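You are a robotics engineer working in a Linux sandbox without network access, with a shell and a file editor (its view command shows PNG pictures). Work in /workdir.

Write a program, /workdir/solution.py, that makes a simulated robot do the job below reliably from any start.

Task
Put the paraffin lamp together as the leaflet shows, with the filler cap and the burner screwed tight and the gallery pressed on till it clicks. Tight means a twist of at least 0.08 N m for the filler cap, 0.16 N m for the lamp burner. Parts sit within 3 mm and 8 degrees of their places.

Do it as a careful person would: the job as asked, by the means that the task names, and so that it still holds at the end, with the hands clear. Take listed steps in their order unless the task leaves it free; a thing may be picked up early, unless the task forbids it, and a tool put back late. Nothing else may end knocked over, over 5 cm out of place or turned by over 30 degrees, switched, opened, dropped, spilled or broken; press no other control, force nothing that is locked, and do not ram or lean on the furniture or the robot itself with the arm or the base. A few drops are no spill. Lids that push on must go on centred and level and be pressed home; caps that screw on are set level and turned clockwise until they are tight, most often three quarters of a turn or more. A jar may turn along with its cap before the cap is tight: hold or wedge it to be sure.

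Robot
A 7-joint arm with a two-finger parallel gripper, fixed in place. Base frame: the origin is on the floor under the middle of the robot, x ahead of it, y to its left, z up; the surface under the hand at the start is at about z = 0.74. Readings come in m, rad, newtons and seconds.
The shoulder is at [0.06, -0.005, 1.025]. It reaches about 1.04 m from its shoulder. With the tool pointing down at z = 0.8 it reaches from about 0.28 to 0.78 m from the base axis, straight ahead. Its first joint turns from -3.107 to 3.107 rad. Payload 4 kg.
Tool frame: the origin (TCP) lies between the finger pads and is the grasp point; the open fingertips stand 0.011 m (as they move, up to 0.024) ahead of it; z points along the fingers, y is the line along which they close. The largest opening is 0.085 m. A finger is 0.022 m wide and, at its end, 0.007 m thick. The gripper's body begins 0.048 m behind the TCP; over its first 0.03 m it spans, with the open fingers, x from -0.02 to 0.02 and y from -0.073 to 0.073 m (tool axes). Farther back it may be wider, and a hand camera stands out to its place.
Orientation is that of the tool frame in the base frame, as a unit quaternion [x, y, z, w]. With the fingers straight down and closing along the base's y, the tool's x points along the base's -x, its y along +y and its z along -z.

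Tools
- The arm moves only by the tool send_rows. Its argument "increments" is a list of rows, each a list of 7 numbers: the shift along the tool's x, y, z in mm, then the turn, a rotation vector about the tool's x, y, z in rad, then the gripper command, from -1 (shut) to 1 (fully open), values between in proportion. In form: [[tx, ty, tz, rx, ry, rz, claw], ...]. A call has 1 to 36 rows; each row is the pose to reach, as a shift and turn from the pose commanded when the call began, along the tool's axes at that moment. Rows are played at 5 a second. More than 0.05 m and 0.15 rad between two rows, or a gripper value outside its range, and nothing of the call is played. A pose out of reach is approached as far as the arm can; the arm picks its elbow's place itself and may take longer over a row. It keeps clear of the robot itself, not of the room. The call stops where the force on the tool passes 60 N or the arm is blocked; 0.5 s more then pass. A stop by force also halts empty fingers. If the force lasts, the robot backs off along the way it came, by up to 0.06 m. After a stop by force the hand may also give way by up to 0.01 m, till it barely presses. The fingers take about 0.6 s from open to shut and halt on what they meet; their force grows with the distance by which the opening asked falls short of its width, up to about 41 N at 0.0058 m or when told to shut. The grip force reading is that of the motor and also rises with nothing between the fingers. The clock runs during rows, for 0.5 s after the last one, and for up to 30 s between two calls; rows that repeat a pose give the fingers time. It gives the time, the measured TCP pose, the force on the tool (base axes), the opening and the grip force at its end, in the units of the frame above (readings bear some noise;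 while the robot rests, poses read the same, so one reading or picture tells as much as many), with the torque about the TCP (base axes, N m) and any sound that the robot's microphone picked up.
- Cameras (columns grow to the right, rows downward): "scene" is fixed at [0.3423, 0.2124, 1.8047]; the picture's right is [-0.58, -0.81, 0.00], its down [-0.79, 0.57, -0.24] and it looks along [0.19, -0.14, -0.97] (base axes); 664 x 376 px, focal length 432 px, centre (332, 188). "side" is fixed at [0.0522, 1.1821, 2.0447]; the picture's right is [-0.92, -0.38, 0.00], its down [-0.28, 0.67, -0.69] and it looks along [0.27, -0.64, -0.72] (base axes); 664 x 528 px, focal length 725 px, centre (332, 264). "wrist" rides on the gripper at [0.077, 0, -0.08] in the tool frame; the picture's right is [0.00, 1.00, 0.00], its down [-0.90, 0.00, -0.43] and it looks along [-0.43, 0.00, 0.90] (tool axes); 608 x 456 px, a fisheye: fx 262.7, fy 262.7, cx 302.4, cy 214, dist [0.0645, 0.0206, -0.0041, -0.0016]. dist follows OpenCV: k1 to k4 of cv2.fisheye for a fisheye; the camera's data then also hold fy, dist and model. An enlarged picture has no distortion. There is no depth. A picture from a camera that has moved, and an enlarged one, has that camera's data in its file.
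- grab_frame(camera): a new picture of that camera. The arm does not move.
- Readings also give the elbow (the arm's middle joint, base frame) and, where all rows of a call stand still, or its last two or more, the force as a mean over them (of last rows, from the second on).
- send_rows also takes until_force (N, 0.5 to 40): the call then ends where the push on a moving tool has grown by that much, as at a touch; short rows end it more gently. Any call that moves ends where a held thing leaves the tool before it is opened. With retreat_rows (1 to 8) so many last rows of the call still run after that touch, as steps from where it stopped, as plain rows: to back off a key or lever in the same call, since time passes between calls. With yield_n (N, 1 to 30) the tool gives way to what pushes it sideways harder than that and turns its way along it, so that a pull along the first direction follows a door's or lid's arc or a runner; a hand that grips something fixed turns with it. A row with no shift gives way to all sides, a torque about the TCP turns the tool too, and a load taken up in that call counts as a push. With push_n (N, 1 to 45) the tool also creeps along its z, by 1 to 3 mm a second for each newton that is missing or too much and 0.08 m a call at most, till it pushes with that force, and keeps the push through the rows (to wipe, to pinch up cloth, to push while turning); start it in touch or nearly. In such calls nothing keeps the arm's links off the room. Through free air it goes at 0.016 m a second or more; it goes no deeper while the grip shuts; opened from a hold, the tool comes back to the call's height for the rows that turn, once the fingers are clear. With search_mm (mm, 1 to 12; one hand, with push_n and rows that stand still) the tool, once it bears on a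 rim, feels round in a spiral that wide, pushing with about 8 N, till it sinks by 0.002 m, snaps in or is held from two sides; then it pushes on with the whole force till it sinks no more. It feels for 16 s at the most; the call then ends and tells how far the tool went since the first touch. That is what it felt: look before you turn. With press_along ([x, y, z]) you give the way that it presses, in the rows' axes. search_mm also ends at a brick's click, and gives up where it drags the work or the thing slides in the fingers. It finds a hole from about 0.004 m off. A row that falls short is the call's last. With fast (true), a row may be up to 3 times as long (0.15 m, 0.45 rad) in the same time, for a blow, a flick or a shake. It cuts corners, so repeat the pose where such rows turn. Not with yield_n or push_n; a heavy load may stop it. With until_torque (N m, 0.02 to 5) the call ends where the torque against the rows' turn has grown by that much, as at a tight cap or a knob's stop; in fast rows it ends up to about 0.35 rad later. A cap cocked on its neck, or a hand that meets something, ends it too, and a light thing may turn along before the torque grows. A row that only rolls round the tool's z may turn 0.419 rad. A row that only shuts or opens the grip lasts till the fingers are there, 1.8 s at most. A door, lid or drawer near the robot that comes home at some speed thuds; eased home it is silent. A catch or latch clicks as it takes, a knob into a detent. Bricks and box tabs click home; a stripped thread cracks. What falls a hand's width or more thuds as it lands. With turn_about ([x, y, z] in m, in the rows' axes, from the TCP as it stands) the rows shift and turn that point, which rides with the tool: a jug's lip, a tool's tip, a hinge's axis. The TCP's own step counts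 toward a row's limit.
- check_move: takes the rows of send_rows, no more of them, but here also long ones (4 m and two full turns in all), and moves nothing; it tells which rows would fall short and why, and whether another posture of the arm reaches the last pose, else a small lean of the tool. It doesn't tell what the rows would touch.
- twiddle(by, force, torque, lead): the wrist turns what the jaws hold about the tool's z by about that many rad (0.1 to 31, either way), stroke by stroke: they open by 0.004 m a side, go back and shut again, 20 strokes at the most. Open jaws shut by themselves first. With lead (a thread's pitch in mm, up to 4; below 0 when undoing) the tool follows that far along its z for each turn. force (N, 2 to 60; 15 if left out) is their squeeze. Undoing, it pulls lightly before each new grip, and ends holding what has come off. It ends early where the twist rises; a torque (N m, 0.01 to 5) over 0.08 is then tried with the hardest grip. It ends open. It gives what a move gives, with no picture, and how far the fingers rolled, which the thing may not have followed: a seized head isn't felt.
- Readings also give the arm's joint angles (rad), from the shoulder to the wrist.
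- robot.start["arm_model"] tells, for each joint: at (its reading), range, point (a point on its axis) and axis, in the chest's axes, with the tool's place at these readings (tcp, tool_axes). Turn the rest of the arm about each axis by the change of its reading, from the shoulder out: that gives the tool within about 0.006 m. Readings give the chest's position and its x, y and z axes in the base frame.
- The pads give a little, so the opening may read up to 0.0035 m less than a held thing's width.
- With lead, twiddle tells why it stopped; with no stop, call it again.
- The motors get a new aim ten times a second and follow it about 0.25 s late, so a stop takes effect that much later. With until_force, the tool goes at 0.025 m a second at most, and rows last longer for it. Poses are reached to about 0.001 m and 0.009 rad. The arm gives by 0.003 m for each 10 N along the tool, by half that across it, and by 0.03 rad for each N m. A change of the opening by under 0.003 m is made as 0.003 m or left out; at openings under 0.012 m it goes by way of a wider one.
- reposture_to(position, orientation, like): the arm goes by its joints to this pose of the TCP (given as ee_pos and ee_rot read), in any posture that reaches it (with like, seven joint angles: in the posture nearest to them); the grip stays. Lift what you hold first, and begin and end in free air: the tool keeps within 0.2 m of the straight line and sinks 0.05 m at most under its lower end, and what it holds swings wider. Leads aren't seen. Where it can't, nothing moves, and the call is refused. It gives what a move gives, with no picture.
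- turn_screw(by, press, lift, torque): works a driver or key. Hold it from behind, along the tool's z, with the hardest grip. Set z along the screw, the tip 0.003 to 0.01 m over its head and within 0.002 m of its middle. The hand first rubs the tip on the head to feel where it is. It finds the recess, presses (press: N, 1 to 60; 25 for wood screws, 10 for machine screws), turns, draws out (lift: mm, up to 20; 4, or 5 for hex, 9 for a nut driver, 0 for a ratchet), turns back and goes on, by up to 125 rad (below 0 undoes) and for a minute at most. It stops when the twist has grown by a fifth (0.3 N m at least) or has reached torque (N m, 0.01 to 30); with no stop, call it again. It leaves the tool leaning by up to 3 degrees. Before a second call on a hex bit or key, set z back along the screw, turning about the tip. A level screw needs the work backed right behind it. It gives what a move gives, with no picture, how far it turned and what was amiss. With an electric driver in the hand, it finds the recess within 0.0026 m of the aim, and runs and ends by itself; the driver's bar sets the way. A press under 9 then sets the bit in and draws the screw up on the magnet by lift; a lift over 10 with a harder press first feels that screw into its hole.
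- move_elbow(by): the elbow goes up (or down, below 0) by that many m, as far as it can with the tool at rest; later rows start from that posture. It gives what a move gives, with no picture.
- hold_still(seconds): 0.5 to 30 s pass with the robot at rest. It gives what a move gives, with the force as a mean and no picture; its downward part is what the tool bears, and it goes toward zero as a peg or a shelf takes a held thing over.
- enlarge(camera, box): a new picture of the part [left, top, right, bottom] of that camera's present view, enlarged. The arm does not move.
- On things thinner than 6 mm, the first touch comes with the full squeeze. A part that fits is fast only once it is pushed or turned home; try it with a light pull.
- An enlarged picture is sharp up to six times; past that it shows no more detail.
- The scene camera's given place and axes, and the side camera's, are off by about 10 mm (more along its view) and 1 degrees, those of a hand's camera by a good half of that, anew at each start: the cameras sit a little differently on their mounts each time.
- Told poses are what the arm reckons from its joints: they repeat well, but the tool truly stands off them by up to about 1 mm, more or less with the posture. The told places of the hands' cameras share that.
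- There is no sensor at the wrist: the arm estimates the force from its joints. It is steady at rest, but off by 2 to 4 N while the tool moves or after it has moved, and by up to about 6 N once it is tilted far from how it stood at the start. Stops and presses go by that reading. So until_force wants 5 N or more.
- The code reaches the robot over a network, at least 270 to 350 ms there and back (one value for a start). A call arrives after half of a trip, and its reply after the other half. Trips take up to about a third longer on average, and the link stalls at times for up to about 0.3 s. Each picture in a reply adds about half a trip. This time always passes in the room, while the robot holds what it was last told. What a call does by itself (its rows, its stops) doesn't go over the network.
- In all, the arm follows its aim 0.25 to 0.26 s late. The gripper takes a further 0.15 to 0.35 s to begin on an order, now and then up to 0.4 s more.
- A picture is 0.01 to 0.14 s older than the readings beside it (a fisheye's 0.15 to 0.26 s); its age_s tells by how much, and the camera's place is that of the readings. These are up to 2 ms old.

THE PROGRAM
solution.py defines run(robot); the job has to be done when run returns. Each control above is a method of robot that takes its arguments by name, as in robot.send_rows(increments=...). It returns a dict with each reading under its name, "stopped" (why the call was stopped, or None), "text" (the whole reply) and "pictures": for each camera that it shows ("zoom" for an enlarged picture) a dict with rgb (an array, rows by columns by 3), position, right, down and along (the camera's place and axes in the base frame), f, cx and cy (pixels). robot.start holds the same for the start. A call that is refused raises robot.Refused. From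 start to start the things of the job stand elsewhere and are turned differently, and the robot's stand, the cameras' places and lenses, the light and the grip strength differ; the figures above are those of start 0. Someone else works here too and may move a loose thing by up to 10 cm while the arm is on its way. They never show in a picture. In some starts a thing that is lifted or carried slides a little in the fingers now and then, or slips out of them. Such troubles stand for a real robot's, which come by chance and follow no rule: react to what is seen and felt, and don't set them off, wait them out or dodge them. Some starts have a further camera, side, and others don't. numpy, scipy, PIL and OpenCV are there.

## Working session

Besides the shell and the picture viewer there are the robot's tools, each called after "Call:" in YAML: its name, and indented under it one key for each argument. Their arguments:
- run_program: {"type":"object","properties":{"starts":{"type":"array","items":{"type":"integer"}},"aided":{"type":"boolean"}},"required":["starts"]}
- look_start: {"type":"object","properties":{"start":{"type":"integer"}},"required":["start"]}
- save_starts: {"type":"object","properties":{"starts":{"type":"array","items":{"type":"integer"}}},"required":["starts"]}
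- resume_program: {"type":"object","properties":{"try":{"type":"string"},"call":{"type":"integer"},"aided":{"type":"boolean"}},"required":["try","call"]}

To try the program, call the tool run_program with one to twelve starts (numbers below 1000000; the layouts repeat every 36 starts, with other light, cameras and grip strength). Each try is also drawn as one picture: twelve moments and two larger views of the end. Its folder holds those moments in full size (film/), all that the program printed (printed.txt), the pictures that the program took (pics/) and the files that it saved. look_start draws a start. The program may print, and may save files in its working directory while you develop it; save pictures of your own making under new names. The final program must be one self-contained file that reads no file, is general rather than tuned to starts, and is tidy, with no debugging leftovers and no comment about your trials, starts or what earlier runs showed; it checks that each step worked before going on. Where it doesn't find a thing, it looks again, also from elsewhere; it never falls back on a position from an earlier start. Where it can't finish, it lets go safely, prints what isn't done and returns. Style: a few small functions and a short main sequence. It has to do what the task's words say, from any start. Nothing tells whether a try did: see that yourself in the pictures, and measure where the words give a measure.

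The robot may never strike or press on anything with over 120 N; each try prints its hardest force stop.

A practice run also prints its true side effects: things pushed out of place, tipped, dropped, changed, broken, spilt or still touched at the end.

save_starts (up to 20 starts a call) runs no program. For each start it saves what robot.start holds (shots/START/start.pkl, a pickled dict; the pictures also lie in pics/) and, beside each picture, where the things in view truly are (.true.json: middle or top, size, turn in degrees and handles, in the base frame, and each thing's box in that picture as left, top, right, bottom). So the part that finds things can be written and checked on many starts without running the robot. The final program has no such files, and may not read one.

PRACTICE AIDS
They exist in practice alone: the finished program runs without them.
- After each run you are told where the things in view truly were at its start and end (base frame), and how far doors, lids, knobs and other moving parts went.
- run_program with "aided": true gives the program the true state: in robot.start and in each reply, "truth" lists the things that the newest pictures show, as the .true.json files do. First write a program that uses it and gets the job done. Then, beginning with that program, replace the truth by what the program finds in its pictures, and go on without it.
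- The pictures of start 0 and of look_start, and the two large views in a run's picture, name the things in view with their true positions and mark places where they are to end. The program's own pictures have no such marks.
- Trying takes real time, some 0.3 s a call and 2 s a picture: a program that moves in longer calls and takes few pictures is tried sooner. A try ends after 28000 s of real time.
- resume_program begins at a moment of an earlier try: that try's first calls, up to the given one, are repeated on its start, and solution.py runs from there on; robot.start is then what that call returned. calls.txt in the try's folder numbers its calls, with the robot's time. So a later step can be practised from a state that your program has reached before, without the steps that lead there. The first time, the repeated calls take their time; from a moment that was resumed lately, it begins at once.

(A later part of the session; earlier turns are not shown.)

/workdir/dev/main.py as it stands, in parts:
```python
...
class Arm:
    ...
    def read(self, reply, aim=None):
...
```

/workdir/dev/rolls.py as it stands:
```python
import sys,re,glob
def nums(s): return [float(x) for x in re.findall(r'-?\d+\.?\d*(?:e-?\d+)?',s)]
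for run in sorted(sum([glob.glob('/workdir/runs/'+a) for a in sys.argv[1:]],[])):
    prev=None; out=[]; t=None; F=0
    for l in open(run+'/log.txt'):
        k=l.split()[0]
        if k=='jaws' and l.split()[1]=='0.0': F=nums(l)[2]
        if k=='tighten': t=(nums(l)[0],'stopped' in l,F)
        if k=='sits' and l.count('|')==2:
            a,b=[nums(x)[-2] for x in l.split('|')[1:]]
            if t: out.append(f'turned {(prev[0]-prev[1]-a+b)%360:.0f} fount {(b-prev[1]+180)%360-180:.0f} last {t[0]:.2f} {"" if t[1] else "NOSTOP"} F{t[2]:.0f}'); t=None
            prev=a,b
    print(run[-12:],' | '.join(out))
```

```bash
cd /workdir; python3 dev/rolls.py '043*'; for d in runs/043*; do echo $d $(grep -hE '==|LOST|NOGRASP|BLOCKED|UNSEATED|PUTBACK|RELOC|thud|crack' $d/log.txt | cut -c1-14 | tr '\n' ';' | cut -c1-300); done; grep -vE '^   (move|jaws)|TWIDDLE' runs/043_start234/log.txt | grep -B8 -A8 -E 'LOST|NOGRASP|UNSEATED' | cut -c1-200
```

```text
43_start1003 turned 359 fount -1 last 0.59 NOSTOP F30 | turned 180 fount -1 last 0.59 NOSTOP F30
43_start1005 turned 0 fount -1 last 0.04  F44 | turned 179 fount -5 last 0.43 NOSTOP F44
043_start200 turned 359 fount -1 last 0.67 NOSTOP F26 | turned 181 fount 2 last 0.67 NOSTOP F26
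043_start234 turned 0 fount -6 last 0.42  F38 | turned 182 fount -1 last 0.48 NOSTOP F37
043_start235 turned 0 fount -3 last 0.74 NOSTOP F24 | turned 181 fount 3 last 0.70 NOSTOP F25
043_start236 turned 0 fount -3 last 0.34  F34 | turned 181 fount -1 last 0.54 NOSTOP F34
runs/043_start1003 == filler cap ;== wick sleeve;== lamp burner;== flame sprea; BLOCKED;== shade ring ;== chimney gal;== glass chimn;== white lamp ;== smoke cap 8;
runs/043_start1005 == filler cap ;== wick sleeve;== lamp burner;== flame sprea;== shade ring ;== chimney gal; BLOCKED;== glass chimn;== white lamp ;== smoke cap 8;
runs/043_start200 == filler cap ;== wick sleeve;== lamp burner;== flame sprea;== shade ring ;== chimney gal;== glass chimn;== white lamp ;== smoke cap 8;
runs/043_start234 == filler cap ;== wick sleeve;== lamp burner;== flame sprea;== shade ring ;== chimney gal;== glass chimn; LOST 0.0; LOST 0.0;== white lamp ;== smoke cap 1;
runs/043_start235 == filler cap ;== wick sleeve;== lamp burner;== flame sprea;== shade ring ;== chimney gal;== glass chimn;== white lamp ;== smoke cap 8;
runs/043_start236 == filler cap ; NOGRASP [ 0.;== wick sleeve;== lamp burner;== flame sprea;== shade ring ;== chimney gal;== glass chimn;== white lamp ;== smoke cap 9;
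  HEARD ['heard: snap']
  PRESS 21 [-0.1   0.36  1.76] 40.3 
  sits [-0.53 -0.16  0.48] top [-0.62 -0.15  0.48] tilt 0.27 0.92 | true [0.667, -0.075, 0.867] foot 0.857 yaw -23.0 tilt 0 | true [0.667, -0.075, 0.804] foot 0.74 yaw -173.0 tilt 0
== glass chimney 717.0 45.49
  over [ 542.24 -464.15  741.15] 0.77 | true [0.542, -0.465, 0.805] foot 0.74 yaw -59.0 tilt 0
  pose 0.0 0.1 gap 128.72
  hover [ 542.29 -464.1   740.85] 0.69
  last [ 541.91 -463.9   740.85] 0.69 y 0.37 | true [0.542, -0.465, 0.805] foot 0.74 yaw -59.0 tilt 0
  LOST 0.0
  spot white lamp shade [ 710.69 -351.15  746.01] [1.8  0.74 0.91 0.78]
  spot smoke cap [730.64 131.89 742.42] [1.84 1.43 1.37 1.18]
  spot glass chimney [ 541.22 -464.06  745.62] [0.58 0.78 1.16 0.46 0.39 0.43 0.41 0.53 0.33 0.34 0.49 0.48]
  over [ 540.18 -465.18  741.62] 0.87 | true [0.54, -0.465, 0.805] foot 0.74 yaw -59.0 tilt 0
  pose 0.0 0.1 gap 130.97
  hover [ 540.29 -464.99  741.18] 0.69
  last [ 540.19 -465.16  741.18] 0.69 y 0.02 | true [0.54, -0.465, 0.805] foot 0.74 yaw -59.0 tilt 0
  LOST 0.0
  spot white lamp shade [ 710.59 -351.28  745.2 ] [1.8  0.79 0.7  0.83]
  spot smoke cap [730.68 131.55 743.95] [1.83 1.54 1.26 1.04]
  spot glass chimney [ 541.66 -464.32  745.15] [1.31 0.55 0.79 0.47 0.53 0.5  0.45 0.4  0.39 0.38 0.41 0.39]
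  over [ 540.02 -464.19  741.15] 0.84 | true [0.54, -0.465, 0.805] foot 0.74 yaw -58.0 tilt 0
  pose 0.0 0.1 gap 130.63
  hover [ 539.91 -464.22  740.91] 0.69
  last [ 539.99 -464.27  740.91] 0.71 y 0.49 | true [0.54, -0.465, 0.805] foot 0.74 yaw -58.0 tilt 0
  hold top [ 1.64 -0.03 -6.34] d [ 0.05 -0.46 -0.16] tilt [-0.29 -0.07 -0.03] 0.75 w 34.7 | true [0.602, -0.067, 0.963] foot 0.898 yaw -22.0 tilt 0
```

```bash
cd /workdir && cp dev/main.py dev/main8.py && grep -v '#DBG' dev/main.py > solution.py && cp solution.py dev/final8.py && python3 -m py_compile solution.py && diff dev/final7.py solution.py; python3 - <<'E'
import ast
src=open('/workdir/solution.py').read(); t=ast.parse(src)
used={n.id for n in ast.walk(t) if isinstance(n,ast.Name) and isinstance(n.ctx,ast.Load)}|{n.attr for n in ast.walk(t) if isinstance(n,ast.Attribute) and isinstance(n.ctx,ast.Load)}
defs={n.name for n in ast.walk(t) if isinstance(n,(ast.FunctionDef,ast.ClassDef))}|{n.id for n in ast.walk(t) if isinstance(n,ast.Name) and isinstance(n.ctx,ast.Store)}|{n.attr for n in ast.walk(t) if isinstance(n,ast.Attribute) and isinstance(n.ctx,ast.Store)}|{(a.asname or a.name) for n in ast.walk(t) if isinstance(n,(ast.Import,ast.ImportFrom)) for a in n.names}
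print('unused:',sorted(defs-used))
E
grep -n '#' solution.py | cut -c1-170
```

```text
343c343
<         self.width, self.stopped = reply["grip_width"], reply["stopped"]
---
>         self.width, self.squeeze, self.stopped = reply["grip_width"], reply["finger_force"], reply["stopped"]
694,695c694,696
<             # Pressing down keeps the fount from turning along.
<             arm.stroke([(0, 0.03 * max(0, row - 4)) for row in range(28)], push_n=12, until_torque=4 * part.torque)
---
>             # Pressing down keeps the fount from turning along. A weak grip creeps, so it has to roll farther.
>             rolls = np.arange(-0.12, 18.5 / np.clip(arm.squeeze, 23, 40), 0.03).clip(0).tolist()
>             arm.stroke([(0, roll) for roll in rolls], push_n=12, until_torque=4 * part.torque)
unused: ['_', '__init__', '__post_init__', 'run']
23:SURE, LIKELY = 0.5, 0.35  # shares of a part's outline that a picture has to show
24:PITCH = 2.5  # of both threads, mm
25:TURNS = np.arange(-2.4, 2.41, 0.2)  # the hand's yaws, counted from the line out from the shoulder
26:# Rows of places to view the table from: distance from the shoulder, lean, yaws.
33:    profile: list  # corners (radius, height) of its section
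34:    marks: list  # rims (radius, height) that show from above
35:    width: float = 0  # where it is gripped
36:    depth: float = 0  # how far below its top the fingertips go
37:    seat: float = 0  # height of its foot in the finished lamp
38:    loose: float = 0  # how much higher it rests before it is screwed or pressed home
39:    torque: float = 0  # least twist, N m
40:    lean: float = 0  # least lean of the hand, rad
61:PARTS = [CAP, WICK, BURNER, SPREADER, RING, GALLERY, CHIMNEY, SHADE, SMOKE]  # in the leaflet's order
64:# ---------------------------------------------------------------- geometry
138:# ---------------------------------------------------------------- vision
291:# ---------------------------------------------------------------- arm
421:# ---------------------------------------------------------------- the job
465:    # ------------------------------------------------------------ finding things
553:    # ------------------------------------------------------------ handling parts
694:            # Pressing down keeps the fount from turning along. A weak grip creeps, so it has to roll farther.
```

Call:
run_program:
  starts: [1012,1013,1014,1015,1016,1017,1018,1019,1020,1021,1022,1023]
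  aided: false

```text
start 1012: the program ran to its end; ended at 876 s after 422 calls; force stops 0; side effects: none; picture: runs/044_start1012/film.png
truly, at the start (base frame, m): green lamp fount middle [0.684, -0.067, 0.804], turned -108.0 degrees; wick sleeve middle [0.57, 0.13, 0.771], turned -90.0 degrees; flame spreader middle [0.65, 0.125, 0.765], turned -90.0 degrees; shade ring middle [0.603, -0.274, 0.749], turned -102.0 degrees; glass chimney middle [0.542, -0.45, 0.805], turned -2.0 degrees; white lamp shade middle [0.697, -0.391, 0.787], turned -102.0 degrees; smoke cap middle [0.73, 0.13, 0.759], turned -90.0 degrees; filler cap middle [0.472, 0.291, 0.747], turned 115.0 degrees; lamp burner middle [0.65, 0.245, 0.769], turned -90.0 degrees; chimney gallery middle [0.73, 0.245, 0.754], turned 0.0 degrees; blue lamp tray middle [0.65, 0.185, 0.752], turned -90.0 degrees
truly, at the end (base frame, m): green lamp fount middle [0.69, -0.073, 0.804], turned -124.0 degrees; wick sleeve middle [0.691, -0.073, 0.843], turned -118.0 degrees; flame spreader middle [0.69, -0.072, 0.869], turned -108.0 degrees; shade ring middle [0.69, -0.072, 0.85], turned -67.0 degrees; glass chimney middle [0.69, -0.073, 0.927], turned 34.0 degrees; white lamp shade middle [0.69, -0.073, 0.891], turned -77.0 degrees; smoke cap middle [0.69, -0.072, 0.998], turned -108.0 degrees; filler cap middle [0.643, -0.082, 0.824], turned 55.0 degrees; lamp burner middle [0.687, -0.077, 0.842], turned 55.0 degrees; chimney gallery middle [0.69, -0.073, 0.867], turned -25.0 degrees; lamp leaflet middle [0.921, 0.042, 0.873], turned -86.0 degrees; blue lamp tray middle [0.65, 0.185, 0.752], turned -90.0 degrees
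The lamp is assembled.

start 1013: the program ran to its end; ended at 871 s after 409 calls; force stops 0; side effects: none; picture: runs/044_start1013/film.png
truly, at the start (base frame, m): green lamp fount middle [0.685, -0.06, 0.804], turned 154.0 degrees; wick sleeve middle [0.581, 0.132, 0.771], turned -90.0 degrees; flame spreader middle [0.661, 0.128, 0.765], turned -90.0 degrees; shade ring middle [0.6, -0.28, 0.749], turned -88.0 degrees; glass chimney middle [0.597, -0.387, 0.809], turned 105.0 degrees; white lamp shade middle [0.719, -0.37, 0.787], turned -88.0 degrees; smoke cap middle [0.741, 0.133, 0.759], turned -90.0 degrees; filler cap middle [0.475, 0.299, 0.747], turned 31.0 degrees; lamp burner middle [0.661, 0.248, 0.769], turned -90.0 degrees; chimney gallery middle [0.741, 0.248, 0.754], turned 0.0 degrees
truly, at the end (base frame, m): green lamp fount middle [0.681, -0.06, 0.804], turned 151.0 degrees; wick sleeve middle [0.682, -0.06, 0.843], turned -119.0 degrees; flame spreader middle [0.681, -0.06, 0.869], turned -107.0 degrees; shade ring middle [0.681, -0.06, 0.85], turned -66.0 degrees; glass chimney middle [0.682, -0.06, 0.927], turned 134.0 degrees; white lamp shade middle [0.682, -0.06, 0.891], turned -64.0 degrees; smoke cap middle [0.682, -0.059, 0.998], turned -106.0 degrees; filler cap middle [0.668, -0.014, 0.824], turned -34.0 degrees; lamp burner middle [0.679, -0.065, 0.842], turned 63.0 degrees; chimney gallery middle [0.681, -0.06, 0.867], turned -23.0 degrees; lamp leaflet middle [0.925, 0.013, 0.873], turned -87.0 degrees; blue lamp tray middle [0.66, 0.187, 0.752], turned -90.0 degrees
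The lamp is assembled.

start 1014: the program ran to its end; ended at 860 s after 411 calls; force stops 0; side effects: none; picture: runs/044_start1014/film.png
truly, at the start (base frame, m): green lamp fount middle [0.69, 0.11, 0.804], turned 90.0 degrees; wick sleeve middle [0.725, -0.109, 0.771], turned 89.0 degrees; flame spreader middle [0.645, -0.103, 0.765], turned 89.0 degrees; shade ring middle [0.708, 0.3, 0.749], turned 99.0 degrees; glass chimney middle [0.804, 0.455, 0.805], turned 77.0 degrees; white lamp shade middle [0.579, 0.375, 0.787], turned 99.0 degrees; smoke cap middle [0.565, -0.107, 0.759], turned 89.0 degrees; filler cap middle [0.851, -0.264, 0.747], turned -160.0 degrees; lamp burner middle [0.643, -0.223, 0.769], turned 89.0 degrees; chimney gallery middle [0.563, -0.222, 0.754], turned 179.0 degrees; lamp leaflet middle [0.376, 0.1, 0.873], turned 93.0 degrees
truly, at the end (base frame, m): green lamp fount middle [0.689, 0.112, 0.804], turned 87.0 degrees; wick sleeve middle [0.69, 0.112, 0.843], turned 108.0 degrees; flame spreader middle [0.69, 0.112, 0.869], turned 110.0 degrees; shade ring middle [0.689, 0.112, 0.85], turned 70.0 degrees; glass chimney middle [0.689, 0.112, 0.927], turned 56.0 degrees; white lamp shade middle [0.69, 0.111, 0.891], turned 73.0 degrees; smoke cap middle [0.689, 0.112, 0.998], turned 111.0 degrees; filler cap middle [0.725, 0.144, 0.824], turned -109.0 degrees; lamp burner middle [0.686, 0.116, 0.842], turned -61.0 degrees; chimney gallery middle [0.689, 0.112, 0.867], turned -147.0 degrees; lamp leaflet middle [0.376, 0.1, 0.873], turned 93.0 degrees; red lamp tray middle [0.643, 0.339, 0.745], turned 99.0 degrees; blue lamp tray middle [0.644, -0.163, 0.752], turned 89.0 degrees
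The lamp is assembled.

start 1015: the program ran to its end; ended at 979 s after 476 calls; force stops 0; side effects: none; picture: runs/044_start1015/film.png
truly, at the start (base frame, m): green lamp fount middle [0.608, 0.051, 0.804], turned -109.0 degrees; wick sleeve middle [0.711, -0.135, 0.771], turned 92.0 degrees; flame spreader middle [0.631, -0.132, 0.765], turned 92.0 degrees; shade ring middle [0.703, 0.26, 0.749], turned 75.0 degrees; glass chimney middle [0.796, 0.47, 0.805], turned 58.0 degrees; white lamp shade middle [0.614, 0.38, 0.787], turned 75.0 degrees; smoke cap middle [0.552, -0.139, 0.759], turned 92.0 degrees; filler cap middle [0.846, -0.308, 0.747], turned -87.0 degrees; lamp burner middle [0.635, -0.252, 0.769], turned 92.0 degrees; chimney gallery middle [0.555, -0.254, 0.754], turned -178.0 degrees; lamp leaflet middle [0.372, 0.048, 0.873], turned 92.0 degrees; blue lamp tray middle [0.633, -0.192, 0.752], turned 92.0 degrees
truly, at the end (base frame, m): green lamp fount middle [0.607, 0.051, 0.804], turned -110.0 degrees; wick sleeve middle [0.608, 0.051, 0.843], turned 118.0 degrees; flame spreader middle [0.607, 0.052, 0.869], turned 109.0 degrees; shade ring middle [0.607, 0.051, 0.85], turned 66.0 degrees; glass chimney middle [0.606, 0.052, 0.927], turned 26.0 degrees; white lamp shade middle [0.607, 0.051, 0.891], turned 46.0 degrees; smoke cap middle [0.606, 0.052, 0.998], turned 112.0 degrees; filler cap middle [0.563, 0.031, 0.824], turned -62.0 degrees; lamp burner middle [0.604, 0.056, 0.842], turned -60.0 degrees; chimney gallery middle [0.607, 0.051, 0.867], turned -146.0 degrees; lamp leaflet middle [0.372, 0.048, 0.873], turned 92.0 degrees; blue lamp tray middle [0.633, -0.192, 0.752], turned 92.0 degrees
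truly, parts that move: barrel pump handle turns from 0 (shut) to 40 (open) degrees: -0 at the start, -0 to -0 on the way, -0 at the end
The lamp is assembled.

start 1016: the program ran to its end; ended at 855 s after 410 calls; force stops 0; side effects: none; picture: runs/044_start1016/film.png
truly, at the start (base frame, m): green lamp fount middle [0.608, 0.075, 0.804], turned -138.0 degrees; wick sleeve middle [0.725, -0.136, 0.771], turned 88.0 degrees; flame spreader middle [0.645, -0.129, 0.765], turned 88.0 degrees; shade ring middle [0.716, 0.291, 0.749], turned 77.0 degrees; glass chimney middle [0.756, 0.389, 0.809], turned 55.0 degrees; white lamp shade middle [0.624, 0.408, 0.787], turned 77.0 degrees; smoke cap middle [0.565, -0.131, 0.759], turned 88.0 degrees; filler cap middle [0.709, -0.273, 0.751], turned 87.0 degrees; lamp burner middle [0.642, -0.249, 0.769], turned 88.0 degrees; chimney gallery middle [0.562, -0.246, 0.754], turned 178.0 degrees; lamp leaflet middle [0.393, 0.085, 0.873], turned 90.0 degrees
truly, at the end (base frame, m): green lamp fount middle [0.608, 0.073, 0.804], turned -144.0 degrees; wick sleeve middle [0.609, 0.072, 0.843], turned 106.0 degrees; flame spreader middle [0.609, 0.073, 0.869], turned 108.0 degrees; shade ring middle [0.609, 0.073, 0.85], turned 67.0 degrees; glass chimney middle [0.609, 0.073, 0.927], turned 33.0 degrees; white lamp shade middle [0.609, 0.073, 0.891], turned 49.0 degrees; smoke cap middle [0.609, 0.073, 0.998], turned 110.0 degrees; filler cap middle [0.561, 0.08, 0.824], turned 112.0 degrees; lamp burner middle [0.606, 0.077, 0.842], turned -64.0 degrees; chimney gallery middle [0.608, 0.073, 0.867], turned -148.0 degrees; lamp leaflet middle [0.393, 0.085, 0.873], turned 90.0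 degrees
The lamp is assembled.

start 1017: the program ran to its end; ended at 880 s after 424 calls; force stops 0; side effects: none; picture: runs/044_start1017/film.png
truly, at the start (base frame, m): green lamp fount middle [0.61, -0.06, 0.804], turned -90.0 degrees; wick sleeve middle [0.57, 0.13, 0.771], turned -90.0 degrees; flame spreader middle [0.65, 0.125, 0.765], turned -90.0 degrees; shade ring middle [0.59, -0.252, 0.749], turned -97.0 degrees; glass chimney middle [0.539, -0.467, 0.805], turned -48.0 degrees; white lamp shade middle [0.694, -0.359, 0.787], turned -97.0 degrees; smoke cap middle [0.73, 0.13, 0.759], turned -90.0 degrees; filler cap middle [0.548, 0.345, 0.747], turned 106.0 degrees; lamp burner middle [0.65, 0.245, 0.769], turned -90.0 degrees; chimney gallery middle [0.73, 0.245, 0.754], turned 0.0 degrees; red lamp tray middle [0.642, -0.307, 0.745], turned -97.0 degrees
truly, at the end (base frame, m): green lamp fount middle [0.612, -0.061, 0.804], turned -94.0 degrees; wick sleeve middle [0.612, -0.062, 0.843], turned -121.0 degrees; flame spreader middle [0.612, -0.061, 0.869], turned -109.0 degrees; shade ring middle [0.612, -0.061, 0.85], turned -66.0 degrees; glass chimney middle [0.612, -0.062, 0.927], turned -10.0 degrees; white lamp shade middle [0.613, -0.061, 0.891], turned -74.0 degrees; smoke cap middle [0.611, -0.062, 0.998], turned -107.0 degrees; filler cap middle [0.575, -0.093, 0.824], turned 68.0 degrees; lamp burner middle [0.609, -0.066, 0.842], turned 61.0 degrees; chimney gallery middle [0.612, -0.061, 0.867], turned -23.0 degrees; blue lamp tray middle [0.65, 0.185, 0.752], turned -90.0 degrees
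The lamp is assembled.

start 1018: the program ran to its end; ended at 976 s after 464 calls; force stops 0; side effects: none; picture: runs/044_start1018/film.png
truly, at the start (base frame, m): green lamp fount middle [0.603, 0.087, 0.804], turned -173.0 degrees; wick sleeve middle [0.73, -0.08, 0.771], turned 90.0 degrees; flame spreader middle [0.65, -0.075, 0.765], turned 90.0 degrees; shade ring middle [0.7, 0.338, 0.749], turned 80.0 degrees; glass chimney middle [0.732, 0.45, 0.809], turned 80.0 degrees; white lamp shade middle [0.602, 0.451, 0.787], turned 80.0 degrees; smoke cap middle [0.57, -0.08, 0.759], turned 90.0 degrees; filler cap middle [0.755, -0.294, 0.747], turned -31.0 degrees; lamp burner middle [0.65, -0.196, 0.769], turned 90.0 degrees; chimney gallery middle [0.57, -0.195, 0.754], turned 180.0 degrees; lamp leaflet middle [0.375, 0.094, 0.873], turned 92.0 degrees; red lamp tray middle [0.651, 0.395, 0.745], turned 80.0 degrees
truly, at the end (base frame, m): green lamp fount middle [0.601, 0.085, 0.804], turned -176.0 degrees; wick sleeve middle [0.601, 0.085, 0.843], turned 107.0 degrees; flame spreader middle [0.601, 0.086, 0.869], turned 106.0 degrees; shade ring middle [0.601, 0.085, 0.85], turned 9.0 degrees; glass chimney middle [0.602, 0.085, 0.927], turned 55.0 degrees; white lamp shade middle [0.602, 0.085, 0.891], turned 49.0 degrees; smoke cap middle [0.601, 0.085, 0.998], turned 109.0 degrees; filler cap middle [0.565, 0.117, 0.825], turned -6.0 degrees; lamp burner middle [0.598, 0.09, 0.842], turned -63.0 degrees; chimney gallery middle [0.601, 0.085, 0.867], turned -150.0 degrees; lamp leaflet middle [0.375, 0.094, 0.873], turned 92.0 degrees; blue lamp tray middle [0.65, -0.135, 0.752], turned 90.0 degrees
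truly, parts that move: barrel pump handle turns from 0 (shut) to 40 (open) degrees: -0 at the start, -0 to -0 on the way, -0 at the end
The lamp is assembled.

start 1019: the program ran to its end; ended at 873 s after 419 calls; force stops 0; side effects: none; picture: runs/044_start1019/film.png
truly, at the start (base frame, m): green lamp fount middle [0.56, -0.11, 0.804], turned -90.0 degrees; wick sleeve middle [0.52, 0.08, 0.771], turned -90.0 degrees; flame spreader middle [0.6, 0.075, 0.765], turned -90.0 degrees; shade ring middle [0.542, -0.307, 0.749], turned -90.0 degrees; glass chimney middle [0.417, -0.514, 0.805], turned 21.0 degrees; white lamp shade middle [0.658, -0.401, 0.787], turned -90.0 degrees; smoke cap middle [0.68, 0.08, 0.759], turned -90.0 degrees; filler cap middle [0.421, 0.276, 0.747], turned 34.0 degrees; lamp burner middle [0.6, 0.195, 0.769], turned -90.0 degrees; chimney gallery middle [0.68, 0.195, 0.754], turned 0.0 degrees; blue lamp tray middle [0.6, 0.135, 0.752], turned -90.0 degrees
truly, at the end (base frame, m): green lamp fount middle [0.561, -0.111, 0.804], turned -94.0 degrees; wick sleeve middle [0.561, -0.111, 0.843], turned -124.0 degrees; flame spreader middle [0.561, -0.111, 0.869], turned -111.0 degrees; shade ring middle [0.561, -0.111, 0.85], turned -72.0 degrees; glass chimney middle [0.56, -0.111, 0.927], turned 63.0 degrees; white lamp shade middle [0.562, -0.111, 0.891], turned -65.0 degrees; smoke cap middle [0.561, -0.11, 0.998], turned -111.0 degrees; filler cap middle [0.525, -0.142, 0.824], turned -13.0 degrees; lamp burner middle [0.558, -0.115, 0.842], turned 58.0 degrees; chimney gallery middle [0.561, -0.111, 0.867], turned -27.0 degrees; blue lamp tray middle [0.6, 0.135, 0.752], turned -90.0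 degrees
The lamp is assembled.

start 1020: the program ran to its end; ended at 876 s after 413 calls; force stops 0; side effects: none; picture: runs/044_start1020/film.png
truly, at the start (base frame, m): green lamp fount middle [0.69, -0.04, 0.804], turned 90.0 degrees; wick sleeve middle [0.73, -0.23, 0.771], turned 90.0 degrees; flame spreader middle [0.65, -0.225, 0.765], turned 90.0 degrees; shade ring middle [0.7, 0.142, 0.749], turned 84.0 degrees; glass chimney middle [0.758, 0.368, 0.805], turned -155.0 degrees; white lamp shade middle [0.595, 0.248, 0.787], turned 84.0 degrees; smoke cap middle [0.57, -0.23, 0.759], turned 90.0 degrees; filler cap middle [0.758, -0.437, 0.747], turned -90.0 degrees; lamp burner middle [0.65, -0.346, 0.769], turned 90.0 degrees; chimney gallery middle [0.57, -0.345, 0.754], turned 180.0 degrees; lamp leaflet middle [0.394, -0.043, 0.873], turned 91.0 degrees
truly, at the end (base frame, m): green lamp fount middle [0.69, -0.039, 0.804], turned 91.0 degrees; wick sleeve middle [0.69, -0.039, 0.843], turned 113.0 degrees; flame spreader middle [0.69, -0.039, 0.869], turned 107.0 degrees; shade ring middle [0.69, -0.039, 0.85], turned 57.0 degrees; glass chimney middle [0.691, -0.039, 0.927], turned 174.0 degrees; white lamp shade middle [0.691, -0.039, 0.891], turned 55.0 degrees; smoke cap middle [0.69, -0.039, 0.998], turned 111.0 degrees; filler cap middle [0.723, -0.005, 0.824], turned -24.0 degrees; lamp burner middle [0.687, -0.035, 0.842], turned -61.0 degrees; chimney gallery middle [0.69, -0.039, 0.867], turned -150.0 degrees; lamp leaflet middle [0.394, -0.043, 0.873], turned 91.0 degrees; red lamp tray middle [0.647, 0.196, 0.745], turned 84.0 degrees; blue lamp tray middle [0.65, -0.285, 0.752], turned 90.0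 degrees
truly, parts that move: barrel pump handle turns from 0 (shut) to 40 (open) degrees: -0 at the start, -0 to -0 on the way, -0 at the end
The lamp is assembled.

start 1021: the program ran to its end; ended at 855 s after 411 calls; force stops 0; side effects: none; picture: runs/044_start1021/film.png
truly, at the start (base frame, m): green lamp fount middle [0.68, -0.057, 0.804], turned -112.0 degrees; wick sleeve middle [0.57, 0.13, 0.771], turned -90.0 degrees; flame spreader middle [0.65, 0.125, 0.765], turned -90.0 degrees; shade ring middle [0.585, -0.25, 0.749], turned -88.0 degrees; glass chimney middle [0.502, -0.465, 0.805], turned -153.0 degrees; white lamp shade middle [0.704, -0.34, 0.787], turned -88.0 degrees; smoke cap middle [0.73, 0.13, 0.759], turned -90.0 degrees; filler cap middle [0.449, 0.323, 0.747], turned 166.0 degrees; lamp burner middle [0.65, 0.245, 0.769], turned -90.0 degrees; chimney gallery middle [0.73, 0.245, 0.754], turned 0.0 degrees; red lamp tray middle [0.644, -0.296, 0.745], turned -88.0 degrees
truly, at the end (base frame, m): green lamp fount middle [0.68, -0.057, 0.804], turned -113.0 degrees; wick sleeve middle [0.681, -0.057, 0.843], turned -117.0 degrees; flame spreader middle [0.681, -0.057, 0.869], turned -107.0 degrees; shade ring middle [0.681, -0.057, 0.85], turned -66.0 degrees; glass chimney middle [0.681, -0.057, 0.927], turned -111.0 degrees; white lamp shade middle [0.681, -0.057, 0.891], turned -65.0 degrees; smoke cap middle [0.681, -0.056, 0.998], turned -107.0 degrees; filler cap middle [0.636, -0.075, 0.824], turned 112.0 degrees; lamp burner middle [0.679, -0.062, 0.842], turned 69.0 degrees; chimney gallery middle [0.68, -0.057, 0.867], turned -25.0 degrees; blue lamp tray middle [0.65, 0.185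, 0.752], turned -90.0 degrees; lamp leaflet middle [0.919, 0.042, 0.873], turned -92.0 degrees; red lamp tray middle [0.644, -0.296, 0.745], turned -88.0 degrees
The lamp is assembled.

start 1022: the program ran to its end; ended at 850 s after 411 calls; force stops 0; side effects: none; picture: runs/044_start1022/film.png
truly, at the start (base frame, m): green lamp fount middle [0.605, 0.107, 0.804], turned -155.0 degrees; wick sleeve middle [0.73, -0.08, 0.771], turned 90.0 degrees; flame spreader middle [0.65, -0.075, 0.765], turned 90.0 degrees; shade ring middle [0.715, 0.331, 0.749], turned 88.0 degrees; glass chimney middle [0.743, 0.514, 0.805], turned -141.0 degrees; white lamp shade middle [0.602, 0.428, 0.787], turned 88.0 degrees; smoke cap middle [0.57, -0.08, 0.759], turned 90.0 degrees; filler cap middle [0.749, -0.174, 0.751], turned 175.0 degrees; lamp burner middle [0.65, -0.196, 0.769], turned 90.0 degrees; chimney gallery middle [0.57, -0.195, 0.754], turned 180.0 degrees; blue lamp tray middle [0.65, -0.135, 0.752], turned 90.0 degrees
truly, at the end (base frame, m): green lamp fount middle [0.603, 0.104, 0.804], turned -159.0 degrees; wick sleeve middle [0.604, 0.105, 0.843], turned 108.0 degrees; flame spreader middle [0.604, 0.104, 0.869], turned 108.0 degrees; shade ring middle [0.603, 0.105, 0.85], turned 66.0 degrees; glass chimney middle [0.604, 0.104, 0.927], turned -164.0 degrees; white lamp shade middle [0.603, 0.104, 0.891], turned 61.0 degrees; smoke cap middle [0.604, 0.104, 0.998], turned 110.0 degrees; filler cap middle [0.559, 0.124, 0.824], turned -160.0 degrees; lamp burner middle [0.601, 0.109, 0.842], turned -61.0 degrees; chimney gallery middle [0.603, 0.104, 0.867], turned -148.0 degrees; lamp leaflet middle [0.373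, 0.113, 0.873], turned 92.0 degrees; blue lamp tray middle [0.65, -0.135, 0.752], turned 90.0 degrees
The lamp is assembled.

start 1023: the program ran to its end; ended at 961 s after 464 calls; force stops 0; side effects: none; picture: runs/044_start1023/film.png
truly, at the start (base frame, m): green lamp fount middle [0.616, -0.037, 0.804], turned -44.0 degrees; wick sleeve middle [0.73, -0.23, 0.771], turned 90.0 degrees; flame spreader middle [0.65, -0.225, 0.765], turned 90.0 degrees; shade ring middle [0.708, 0.157, 0.749], turned 90.0 degrees; glass chimney middle [0.834, 0.351, 0.805], turned 50.0 degrees; white lamp shade middle [0.592, 0.251, 0.787], turned 90.0 degrees; smoke cap middle [0.57, -0.23, 0.759], turned 90.0 degrees; filler cap middle [0.854, -0.381, 0.747], turned -72.0 degrees; lamp burner middle [0.65, -0.346, 0.769], turned 90.0 degrees; chimney gallery middle [0.57, -0.345, 0.754], turned 180.0 degrees; lamp leaflet middle [0.383, -0.041, 0.873], turned 91.0 degrees; blue lamp tray middle [0.65, -0.285, 0.752], turned 90.0 degrees
truly, at the end (base frame, m): green lamp fount middle [0.616, -0.037, 0.804], turned -44.0 degrees; wick sleeve middle [0.616, -0.037, 0.843], turned 108.0 degrees; flame spreader middle [0.616, -0.037, 0.869], turned 107.0 degrees; shade ring middle [0.615, -0.038, 0.85], turned 56.0 degrees; glass chimney middle [0.616, -0.038, 0.927], turned 22.0 degrees; white lamp shade middle [0.616, -0.038, 0.891], turned 61.0 degrees; smoke cap middle [0.616, -0.038, 0.998], turned 111.0 degrees; filler cap middle [0.617, -0.085, 0.824], turned 2.0 degrees; lamp burner middle [0.614, -0.033, 0.842], turned -64.0 degrees; chimney gallery middle [0.616, -0.037, 0.867], turned -147.0 degrees; lamp leaflet middle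 [0.383, -0.041, 0.873], turned 91.0 degrees; red lamp tray middle [0.65, 0.205, 0.745], turned 90.0 degrees
truly, parts that move: barrel pump handle turns from 0 (shut) to 40 (open) degrees: -0 at the start, -0 to -0 on the way, -0 at the end
The lamp is assembled.
```

```bash
cd /workdir && cat > dev/twist.py <<'E'
import sys,glob,os
for run in sorted(sum([glob.glob('/workdir/runs/'+a) for a in sys.argv[1:]],[])):
    L=[l.split() for l in open(run+'/calls.txt')]
    tw=[i for i,l in enumerate(L) if l[3]=='twiddle']
    last=[a for a,b in zip(tw,tw[1:]+[10**6]) if b-a>8]
    print(os.path.basename(run),'final twist lasted',[round(float(L[i+3][1])-float(L[i+2][1]),1) for i in last])
E
python3 dev/twist.py '044*' '043*'; python3 dev/extra.py '044*'
```

```text
043_start1003 final twist lasted [8.6, 6.7]
043_start1005 final twist lasted [2.6, 5.7]
043_start200 final twist lasted [8.5, 7.3]
043_start234 final twist lasted [7.0, 5.4]
043_start235 final twist lasted [8.1, 8.3]
043_start236 final twist lasted [5.3, 6.4]
044_start1012 final twist lasted [3.4, 6.1]
044_start1013 final twist lasted [3.7, 4.0]
044_start1014 final twist lasted [6.1, 6.8]
044_start1015 final twist lasted [8.4, 7.2]
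044_start1016 final twist lasted [5.3, 6.0]
044_start1017 final twist lasted [5.6, 7.1]
044_start1018 final twist lasted [3.4, 6.1]
044_start1019 final twist lasted [4.3, 8.3]
044_start1020 final twist lasted [6.9, 6.9]
044_start1021 final twist lasted [2.6, 9.0]
044_start1022 final twist lasted [3.4, 7.2]
044_start1023 final twist lasted [4.3, 9.2]
044_start1012 422 twiddles 17 groups [2] enl 77 resurveys at []
044_start1013 409 twiddles 17 groups [2] enl 74 resurveys at []
044_start1014 411 twiddles 17 groups [2] enl 74 resurveys at []
044_start1015 476 twiddles 17 groups [2] enl 79 resurveys at [('182', '401.4', 'after enl', 27)]
044_start1016 410 twiddles 17 groups [2] enl 74 resurveys at []
044_start1017 424 twiddles 18 groups [2] enl 78 resurveys at []
044_start1018 464 twiddles 17 groups [2] enl 76 resurveys at [('258', '612.4', 'after enl', 39)]
044_start1019 419 twiddles 17 groups [2] enl 77 resurveys at []
044_start1020 413 twiddles 18 groups [2] enl 74 resurveys at []
044_start1021 411 twiddles 17 groups [2] enl 74 resurveys at []
044_start1022 411 twiddles 17 groups [2] enl 74 resurveys at []
044_start1023 464 twiddles 17 groups [2] enl 76 resurveys at [('170', '387.0', 'after enl', 24)]
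```

```bash
cd /workdir && cp dev/main8.py solution.py
```

```text
(no output)
```

Call:
run_program:
  starts: [1021,1023,1013,1019]
  aided: true

```text
start 1021: the program ran to its end; ended at 961 s after 476 calls; force stops 0; side effects: none; picture: runs/045_start1021/film.png
truly, at the start (base frame, m): green lamp fount middle [0.68, -0.057, 0.804], turned -112.0 degrees; wick sleeve middle [0.57, 0.13, 0.771], turned -90.0 degrees; flame spreader middle [0.65, 0.125, 0.765], turned -90.0 degrees; shade ring middle [0.585, -0.25, 0.749], turned -88.0 degrees; glass chimney middle [0.502, -0.465, 0.805], turned -153.0 degrees; white lamp shade middle [0.704, -0.34, 0.787], turned -88.0 degrees; smoke cap middle [0.73, 0.13, 0.759], turned -90.0 degrees; filler cap middle [0.449, 0.323, 0.747], turned 166.0 degrees; lamp burner middle [0.65, 0.245, 0.769], turned -90.0 degrees; chimney gallery middle [0.73, 0.245, 0.754], turned 0.0 degrees; red lamp tray middle [0.644, -0.296, 0.745], turned -88.0 degrees
truly, at the end (base frame, m): green lamp fount middle [0.68, -0.058, 0.804], turned -113.0 degrees; wick sleeve middle [0.681, -0.057, 0.843], turned -112.0 degrees; flame spreader middle [0.681, -0.057, 0.869], turned -108.0 degrees; shade ring middle [0.681, -0.057, 0.85], turned -65.0 degrees; glass chimney middle [0.68, -0.057, 0.927], turned -112.0 degrees; white lamp shade middle [0.682, -0.057, 0.891], turned -65.0 degrees; smoke cap middle [0.681, -0.057, 0.998], turned -106.0 degrees; filler cap middle [0.636, -0.076, 0.824], turned 117.0 degrees; lamp burner middle [0.678, -0.062, 0.842], turned 63.0 degrees; chimney gallery middle [0.68, -0.058, 0.867], turned -11.0 degrees; blue lamp tray middle [0.65, 0.185, 0.752], turned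 -90.0 degrees; lamp leaflet middle [0.919, 0.042, 0.873], turned -92.0 degrees; red lamp tray middle [0.644, -0.296, 0.745], turned -88.0 degrees
The lamp is assembled.

start 1023: the program ran to its end; ended at 955 s after 474 calls; force stops 0; side effects: none; picture: runs/045_start1023/film.png
truly, at the start (base frame, m): green lamp fount middle [0.616, -0.037, 0.804], turned -44.0 degrees; wick sleeve middle [0.73, -0.23, 0.771], turned 90.0 degrees; flame spreader middle [0.65, -0.225, 0.765], turned 90.0 degrees; shade ring middle [0.708, 0.157, 0.749], turned 90.0 degrees; glass chimney middle [0.834, 0.351, 0.805], turned 50.0 degrees; white lamp shade middle [0.592, 0.251, 0.787], turned 90.0 degrees; smoke cap middle [0.57, -0.23, 0.759], turned 90.0 degrees; filler cap middle [0.854, -0.381, 0.747], turned -72.0 degrees; lamp burner middle [0.65, -0.346, 0.769], turned 90.0 degrees; chimney gallery middle [0.57, -0.345, 0.754], turned 180.0 degrees; lamp leaflet middle [0.383, -0.041, 0.873], turned 91.0 degrees; blue lamp tray middle [0.65, -0.285, 0.752], turned 90.0 degrees
truly, at the end (base frame, m): green lamp fount middle [0.617, -0.038, 0.804], turned -44.0 degrees; wick sleeve middle [0.617, -0.038, 0.843], turned 108.0 degrees; flame spreader middle [0.617, -0.038, 0.869], turned 107.0 degrees; shade ring middle [0.616, -0.037, 0.85], turned 50.0 degrees; glass chimney middle [0.616, -0.038, 0.927], turned 12.0 degrees; white lamp shade middle [0.617, -0.038, 0.891], turned 61.0 degrees; smoke cap middle [0.616, -0.038, 0.998], turned 111.0 degrees; filler cap middle [0.618, -0.086, 0.825], turned 3.0 degrees; lamp burner middle [0.614, -0.033, 0.842], turned -64.0 degrees; chimney gallery middle [0.617, -0.038, 0.867],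 turned -150.0 degrees; lamp leaflet middle [0.383, -0.041, 0.873], turned 91.0 degrees; red lamp tray middle [0.65, 0.205, 0.745], turned 90.0 degrees
truly, parts that move: barrel pump handle turns from 0 (shut) to 40 (open) degrees: -0 at the start, -0 to -0 on the way, -0 at the end
The lamp is assembled.

start 1013: the program ran to its end; ended at 983 s after 462 calls; force stops 0; side effects: none; picture: runs/045_start1013/film.png
truly, at the start (base frame, m): green lamp fount middle [0.685, -0.06, 0.804], turned 154.0 degrees; wick sleeve middle [0.581, 0.132, 0.771], turned -90.0 degrees; flame spreader middle [0.661, 0.128, 0.765], turned -90.0 degrees; shade ring middle [0.6, -0.28, 0.749], turned -88.0 degrees; glass chimney middle [0.597, -0.387, 0.809], turned 105.0 degrees; white lamp shade middle [0.719, -0.37, 0.787], turned -88.0 degrees; smoke cap middle [0.741, 0.133, 0.759], turned -90.0 degrees; filler cap middle [0.475, 0.299, 0.747], turned 31.0 degrees; lamp burner middle [0.661, 0.248, 0.769], turned -90.0 degrees; chimney gallery middle [0.741, 0.248, 0.754], turned 0.0 degrees
truly, at the end (base frame, m): green lamp fount middle [0.684, -0.06, 0.804], turned 150.0 degrees; wick sleeve middle [0.685, -0.06, 0.843], turned -122.0 degrees; flame spreader middle [0.685, -0.06, 0.869], turned -107.0 degrees; shade ring middle [0.685, -0.059, 0.85], turned -65.0 degrees; glass chimney middle [0.684, -0.06, 0.927], turned 135.0 degrees; white lamp shade middle [0.685, -0.059, 0.891], turned -64.0 degrees; smoke cap middle [0.684, -0.059, 0.998], turned -107.0 degrees; filler cap middle [0.672, -0.013, 0.824], turned -46.0 degrees; lamp burner middle [0.682, -0.064, 0.842], turned 62.0 degrees; chimney gallery middle [0.684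, -0.06, 0.867], turned -22.0 degrees; lamp leaflet middle [0.925, 0.013, 0.873], turned -87.0 degrees; blue lamp tray middle [0.661, 0.188, 0.752], turned -90.0 degrees
The lamp is assembled.

start 1019: the program ran to its end; ended at 974 s after 465 calls; force stops 0; side effects: none; picture: runs/045_start1019/film.png
truly, at the start (base frame, m): green lamp fount middle [0.56, -0.11, 0.804], turned -90.0 degrees; wick sleeve middle [0.52, 0.08, 0.771], turned -90.0 degrees; flame spreader middle [0.6, 0.075, 0.765], turned -90.0 degrees; shade ring middle [0.542, -0.307, 0.749], turned -90.0 degrees; glass chimney middle [0.417, -0.514, 0.805], turned 21.0 degrees; white lamp shade middle [0.658, -0.401, 0.787], turned -90.0 degrees; smoke cap middle [0.68, 0.08, 0.759], turned -90.0 degrees; filler cap middle [0.421, 0.276, 0.747], turned 34.0 degrees; lamp burner middle [0.6, 0.195, 0.769], turned -90.0 degrees; chimney gallery middle [0.68, 0.195, 0.754], turned 0.0 degrees; blue lamp tray middle [0.6, 0.135, 0.752], turned -90.0 degrees
truly, at the end (base frame, m): green lamp fount middle [0.562, -0.111, 0.804], turned -92.0 degrees; wick sleeve middle [0.561, -0.11, 0.843], turned -115.0 degrees; flame spreader middle [0.561, -0.11, 0.869], turned -111.0 degrees; shade ring middle [0.561, -0.11, 0.85], turned -73.0 degrees; glass chimney middle [0.561, -0.11, 0.927], turned 64.0 degrees; white lamp shade middle [0.562, -0.11, 0.891], turned -69.0 degrees; smoke cap middle [0.561, -0.11, 0.998], turned -111.0 degrees; filler cap middle [0.526, -0.143, 0.824], turned -24.0 degrees; lamp burner middle [0.559, -0.115, 0.842], turned 60.0 degrees; chimney gallery middle [0.562, -0.111, 0.867], turned -29.0 degrees; blue lamp tray middle [0.6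, 0.135, 0.752], turned -90.0 degrees
The lamp is assembled.
```

```bash
cd /workdir && cp dev/final8.py solution.py; python3 dev/rolls.py '045*'; grep -A22 '== lamp burner' runs/045_start1021/log.txt >/dev/null; awk '/== lamp burner/,/== flame/' runs/045_start1021/log.txt | grep -E 'TWIDDLE|tighten|sits|jaws' | cut -c1-240
```

```text
45_start1013 turned 359 fount -3 last 0.32  F42 | turned 180 fount -1 last 0.20  F42
45_start1019 turned 1 fount -2 last 0.39  F34 | turned 181 fount 0 last 0.53 NOSTOP F34
45_start1021 turned 358 fount -1 last 0.15  F25 | turned 181 fount 0 last 0.71 NOSTOP F25
45_start1023 turned 358 fount 0 last 0.39  F32 | turned 180 fount 0 last 0.56 NOSTOP F32
   jaws 44.0 44.5 0.2 [0.3, -0.2, 1.6]
   jaws 0.0 29.6 25.2 [1.2, -1.3, 0.0]
   jaws 44.0 43.9 0.0 [2.0, -0.2, 0.0]
  sits [ 0.    0.13 -0.45] top [-0.47 -0.27 -0.46] tilt 0.71 0.86 | true [0.682, -0.053, 0.847] foot 0.822 yaw -116.0 tilt 0 | true [0.68, -0.058, 0.804] foot 0.74 yaw -113.0 tilt 0
  TWIDDLE 2.01 yaw -1.0 err [ 0.07  0.97 -0.79] None
  TWIDDLE 4.01 yaw -1.0 err [ 0.27  0.87 -1.09] None
  TWIDDLE 6.02 yaw -1.0 err [ 0.07  1.17 -2.69] None
  TWIDDLE 8.03 yaw -1.01 err [ 0.07  0.97 -3.09] None
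  TWIDDLE 10.04 yaw -1.0 err [ 0.47  0.77 -3.79] None
  TWIDDLE 12.04 yaw -1.0 err [-0.13  1.17 -4.39] None
  TWIDDLE 14.05 yaw -1.0 err [ 0.37  0.77 -6.09] None
  TWIDDLE 15.5 yaw -0.52 err [ 0.77  0.47 -5.59] the twist at the wrist rose to the torque asked for
   jaws 0.0 29.2 25.1 [0.7, 0.6, 0.9]
  tighten 0.71 err [  1.97  -0.03 -11.29] [0.33, 0.3, 0.51] [0.5, 0.6, 11.7] 
   jaws 44.0 43.9 0.1 [1.2, 0.2, 0.5]
  sits [ 0.54 -0.06  0.38] top [ 0.02 -0.34  0.37] tilt 0.68 0.87 | true [0.678, -0.062, 0.842] foot 0.817 yaw 63.0 tilt 0 | true [0.68, -0.058, 0.804] foot 0.74 yaw -113.0 tilt 0
```

```bash
cd /workdir && cmp solution.py dev/final8.py && python3 - <<'E'
import glob,os
from PIL import Image, ImageDraw
M=Image.new('RGB',(4*380,2*380))
for i,run in enumerate(['044_start1021','045_start1021']):
    L=[l.split() for l in open(f'runs/{run}/calls.txt')]
    tw=[k for k,l in enumerate(L) if l[3]=='twiddle']; en=[k for k,l in enumerate(L) if l[3]=='enlarge']
    n=sum(e<tw[-1] for e in en)
    z=sorted(glob.glob(f'runs/{run}/pics/*_zoom.png'))
    for j,f in enumerate([z[n-4],z[n-2],z[n-1],z[n]]):
        im=Image.open(f).convert('RGB'); im.thumbnail((378,378)); ImageDraw.Draw(im).text((2,2),run+' '+os.path.basename(f),fill=(255,0,255)); M.paste(im,(j*380,i*380))
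M.save('v/b1021.png')
E
```

```text
(no output)
```

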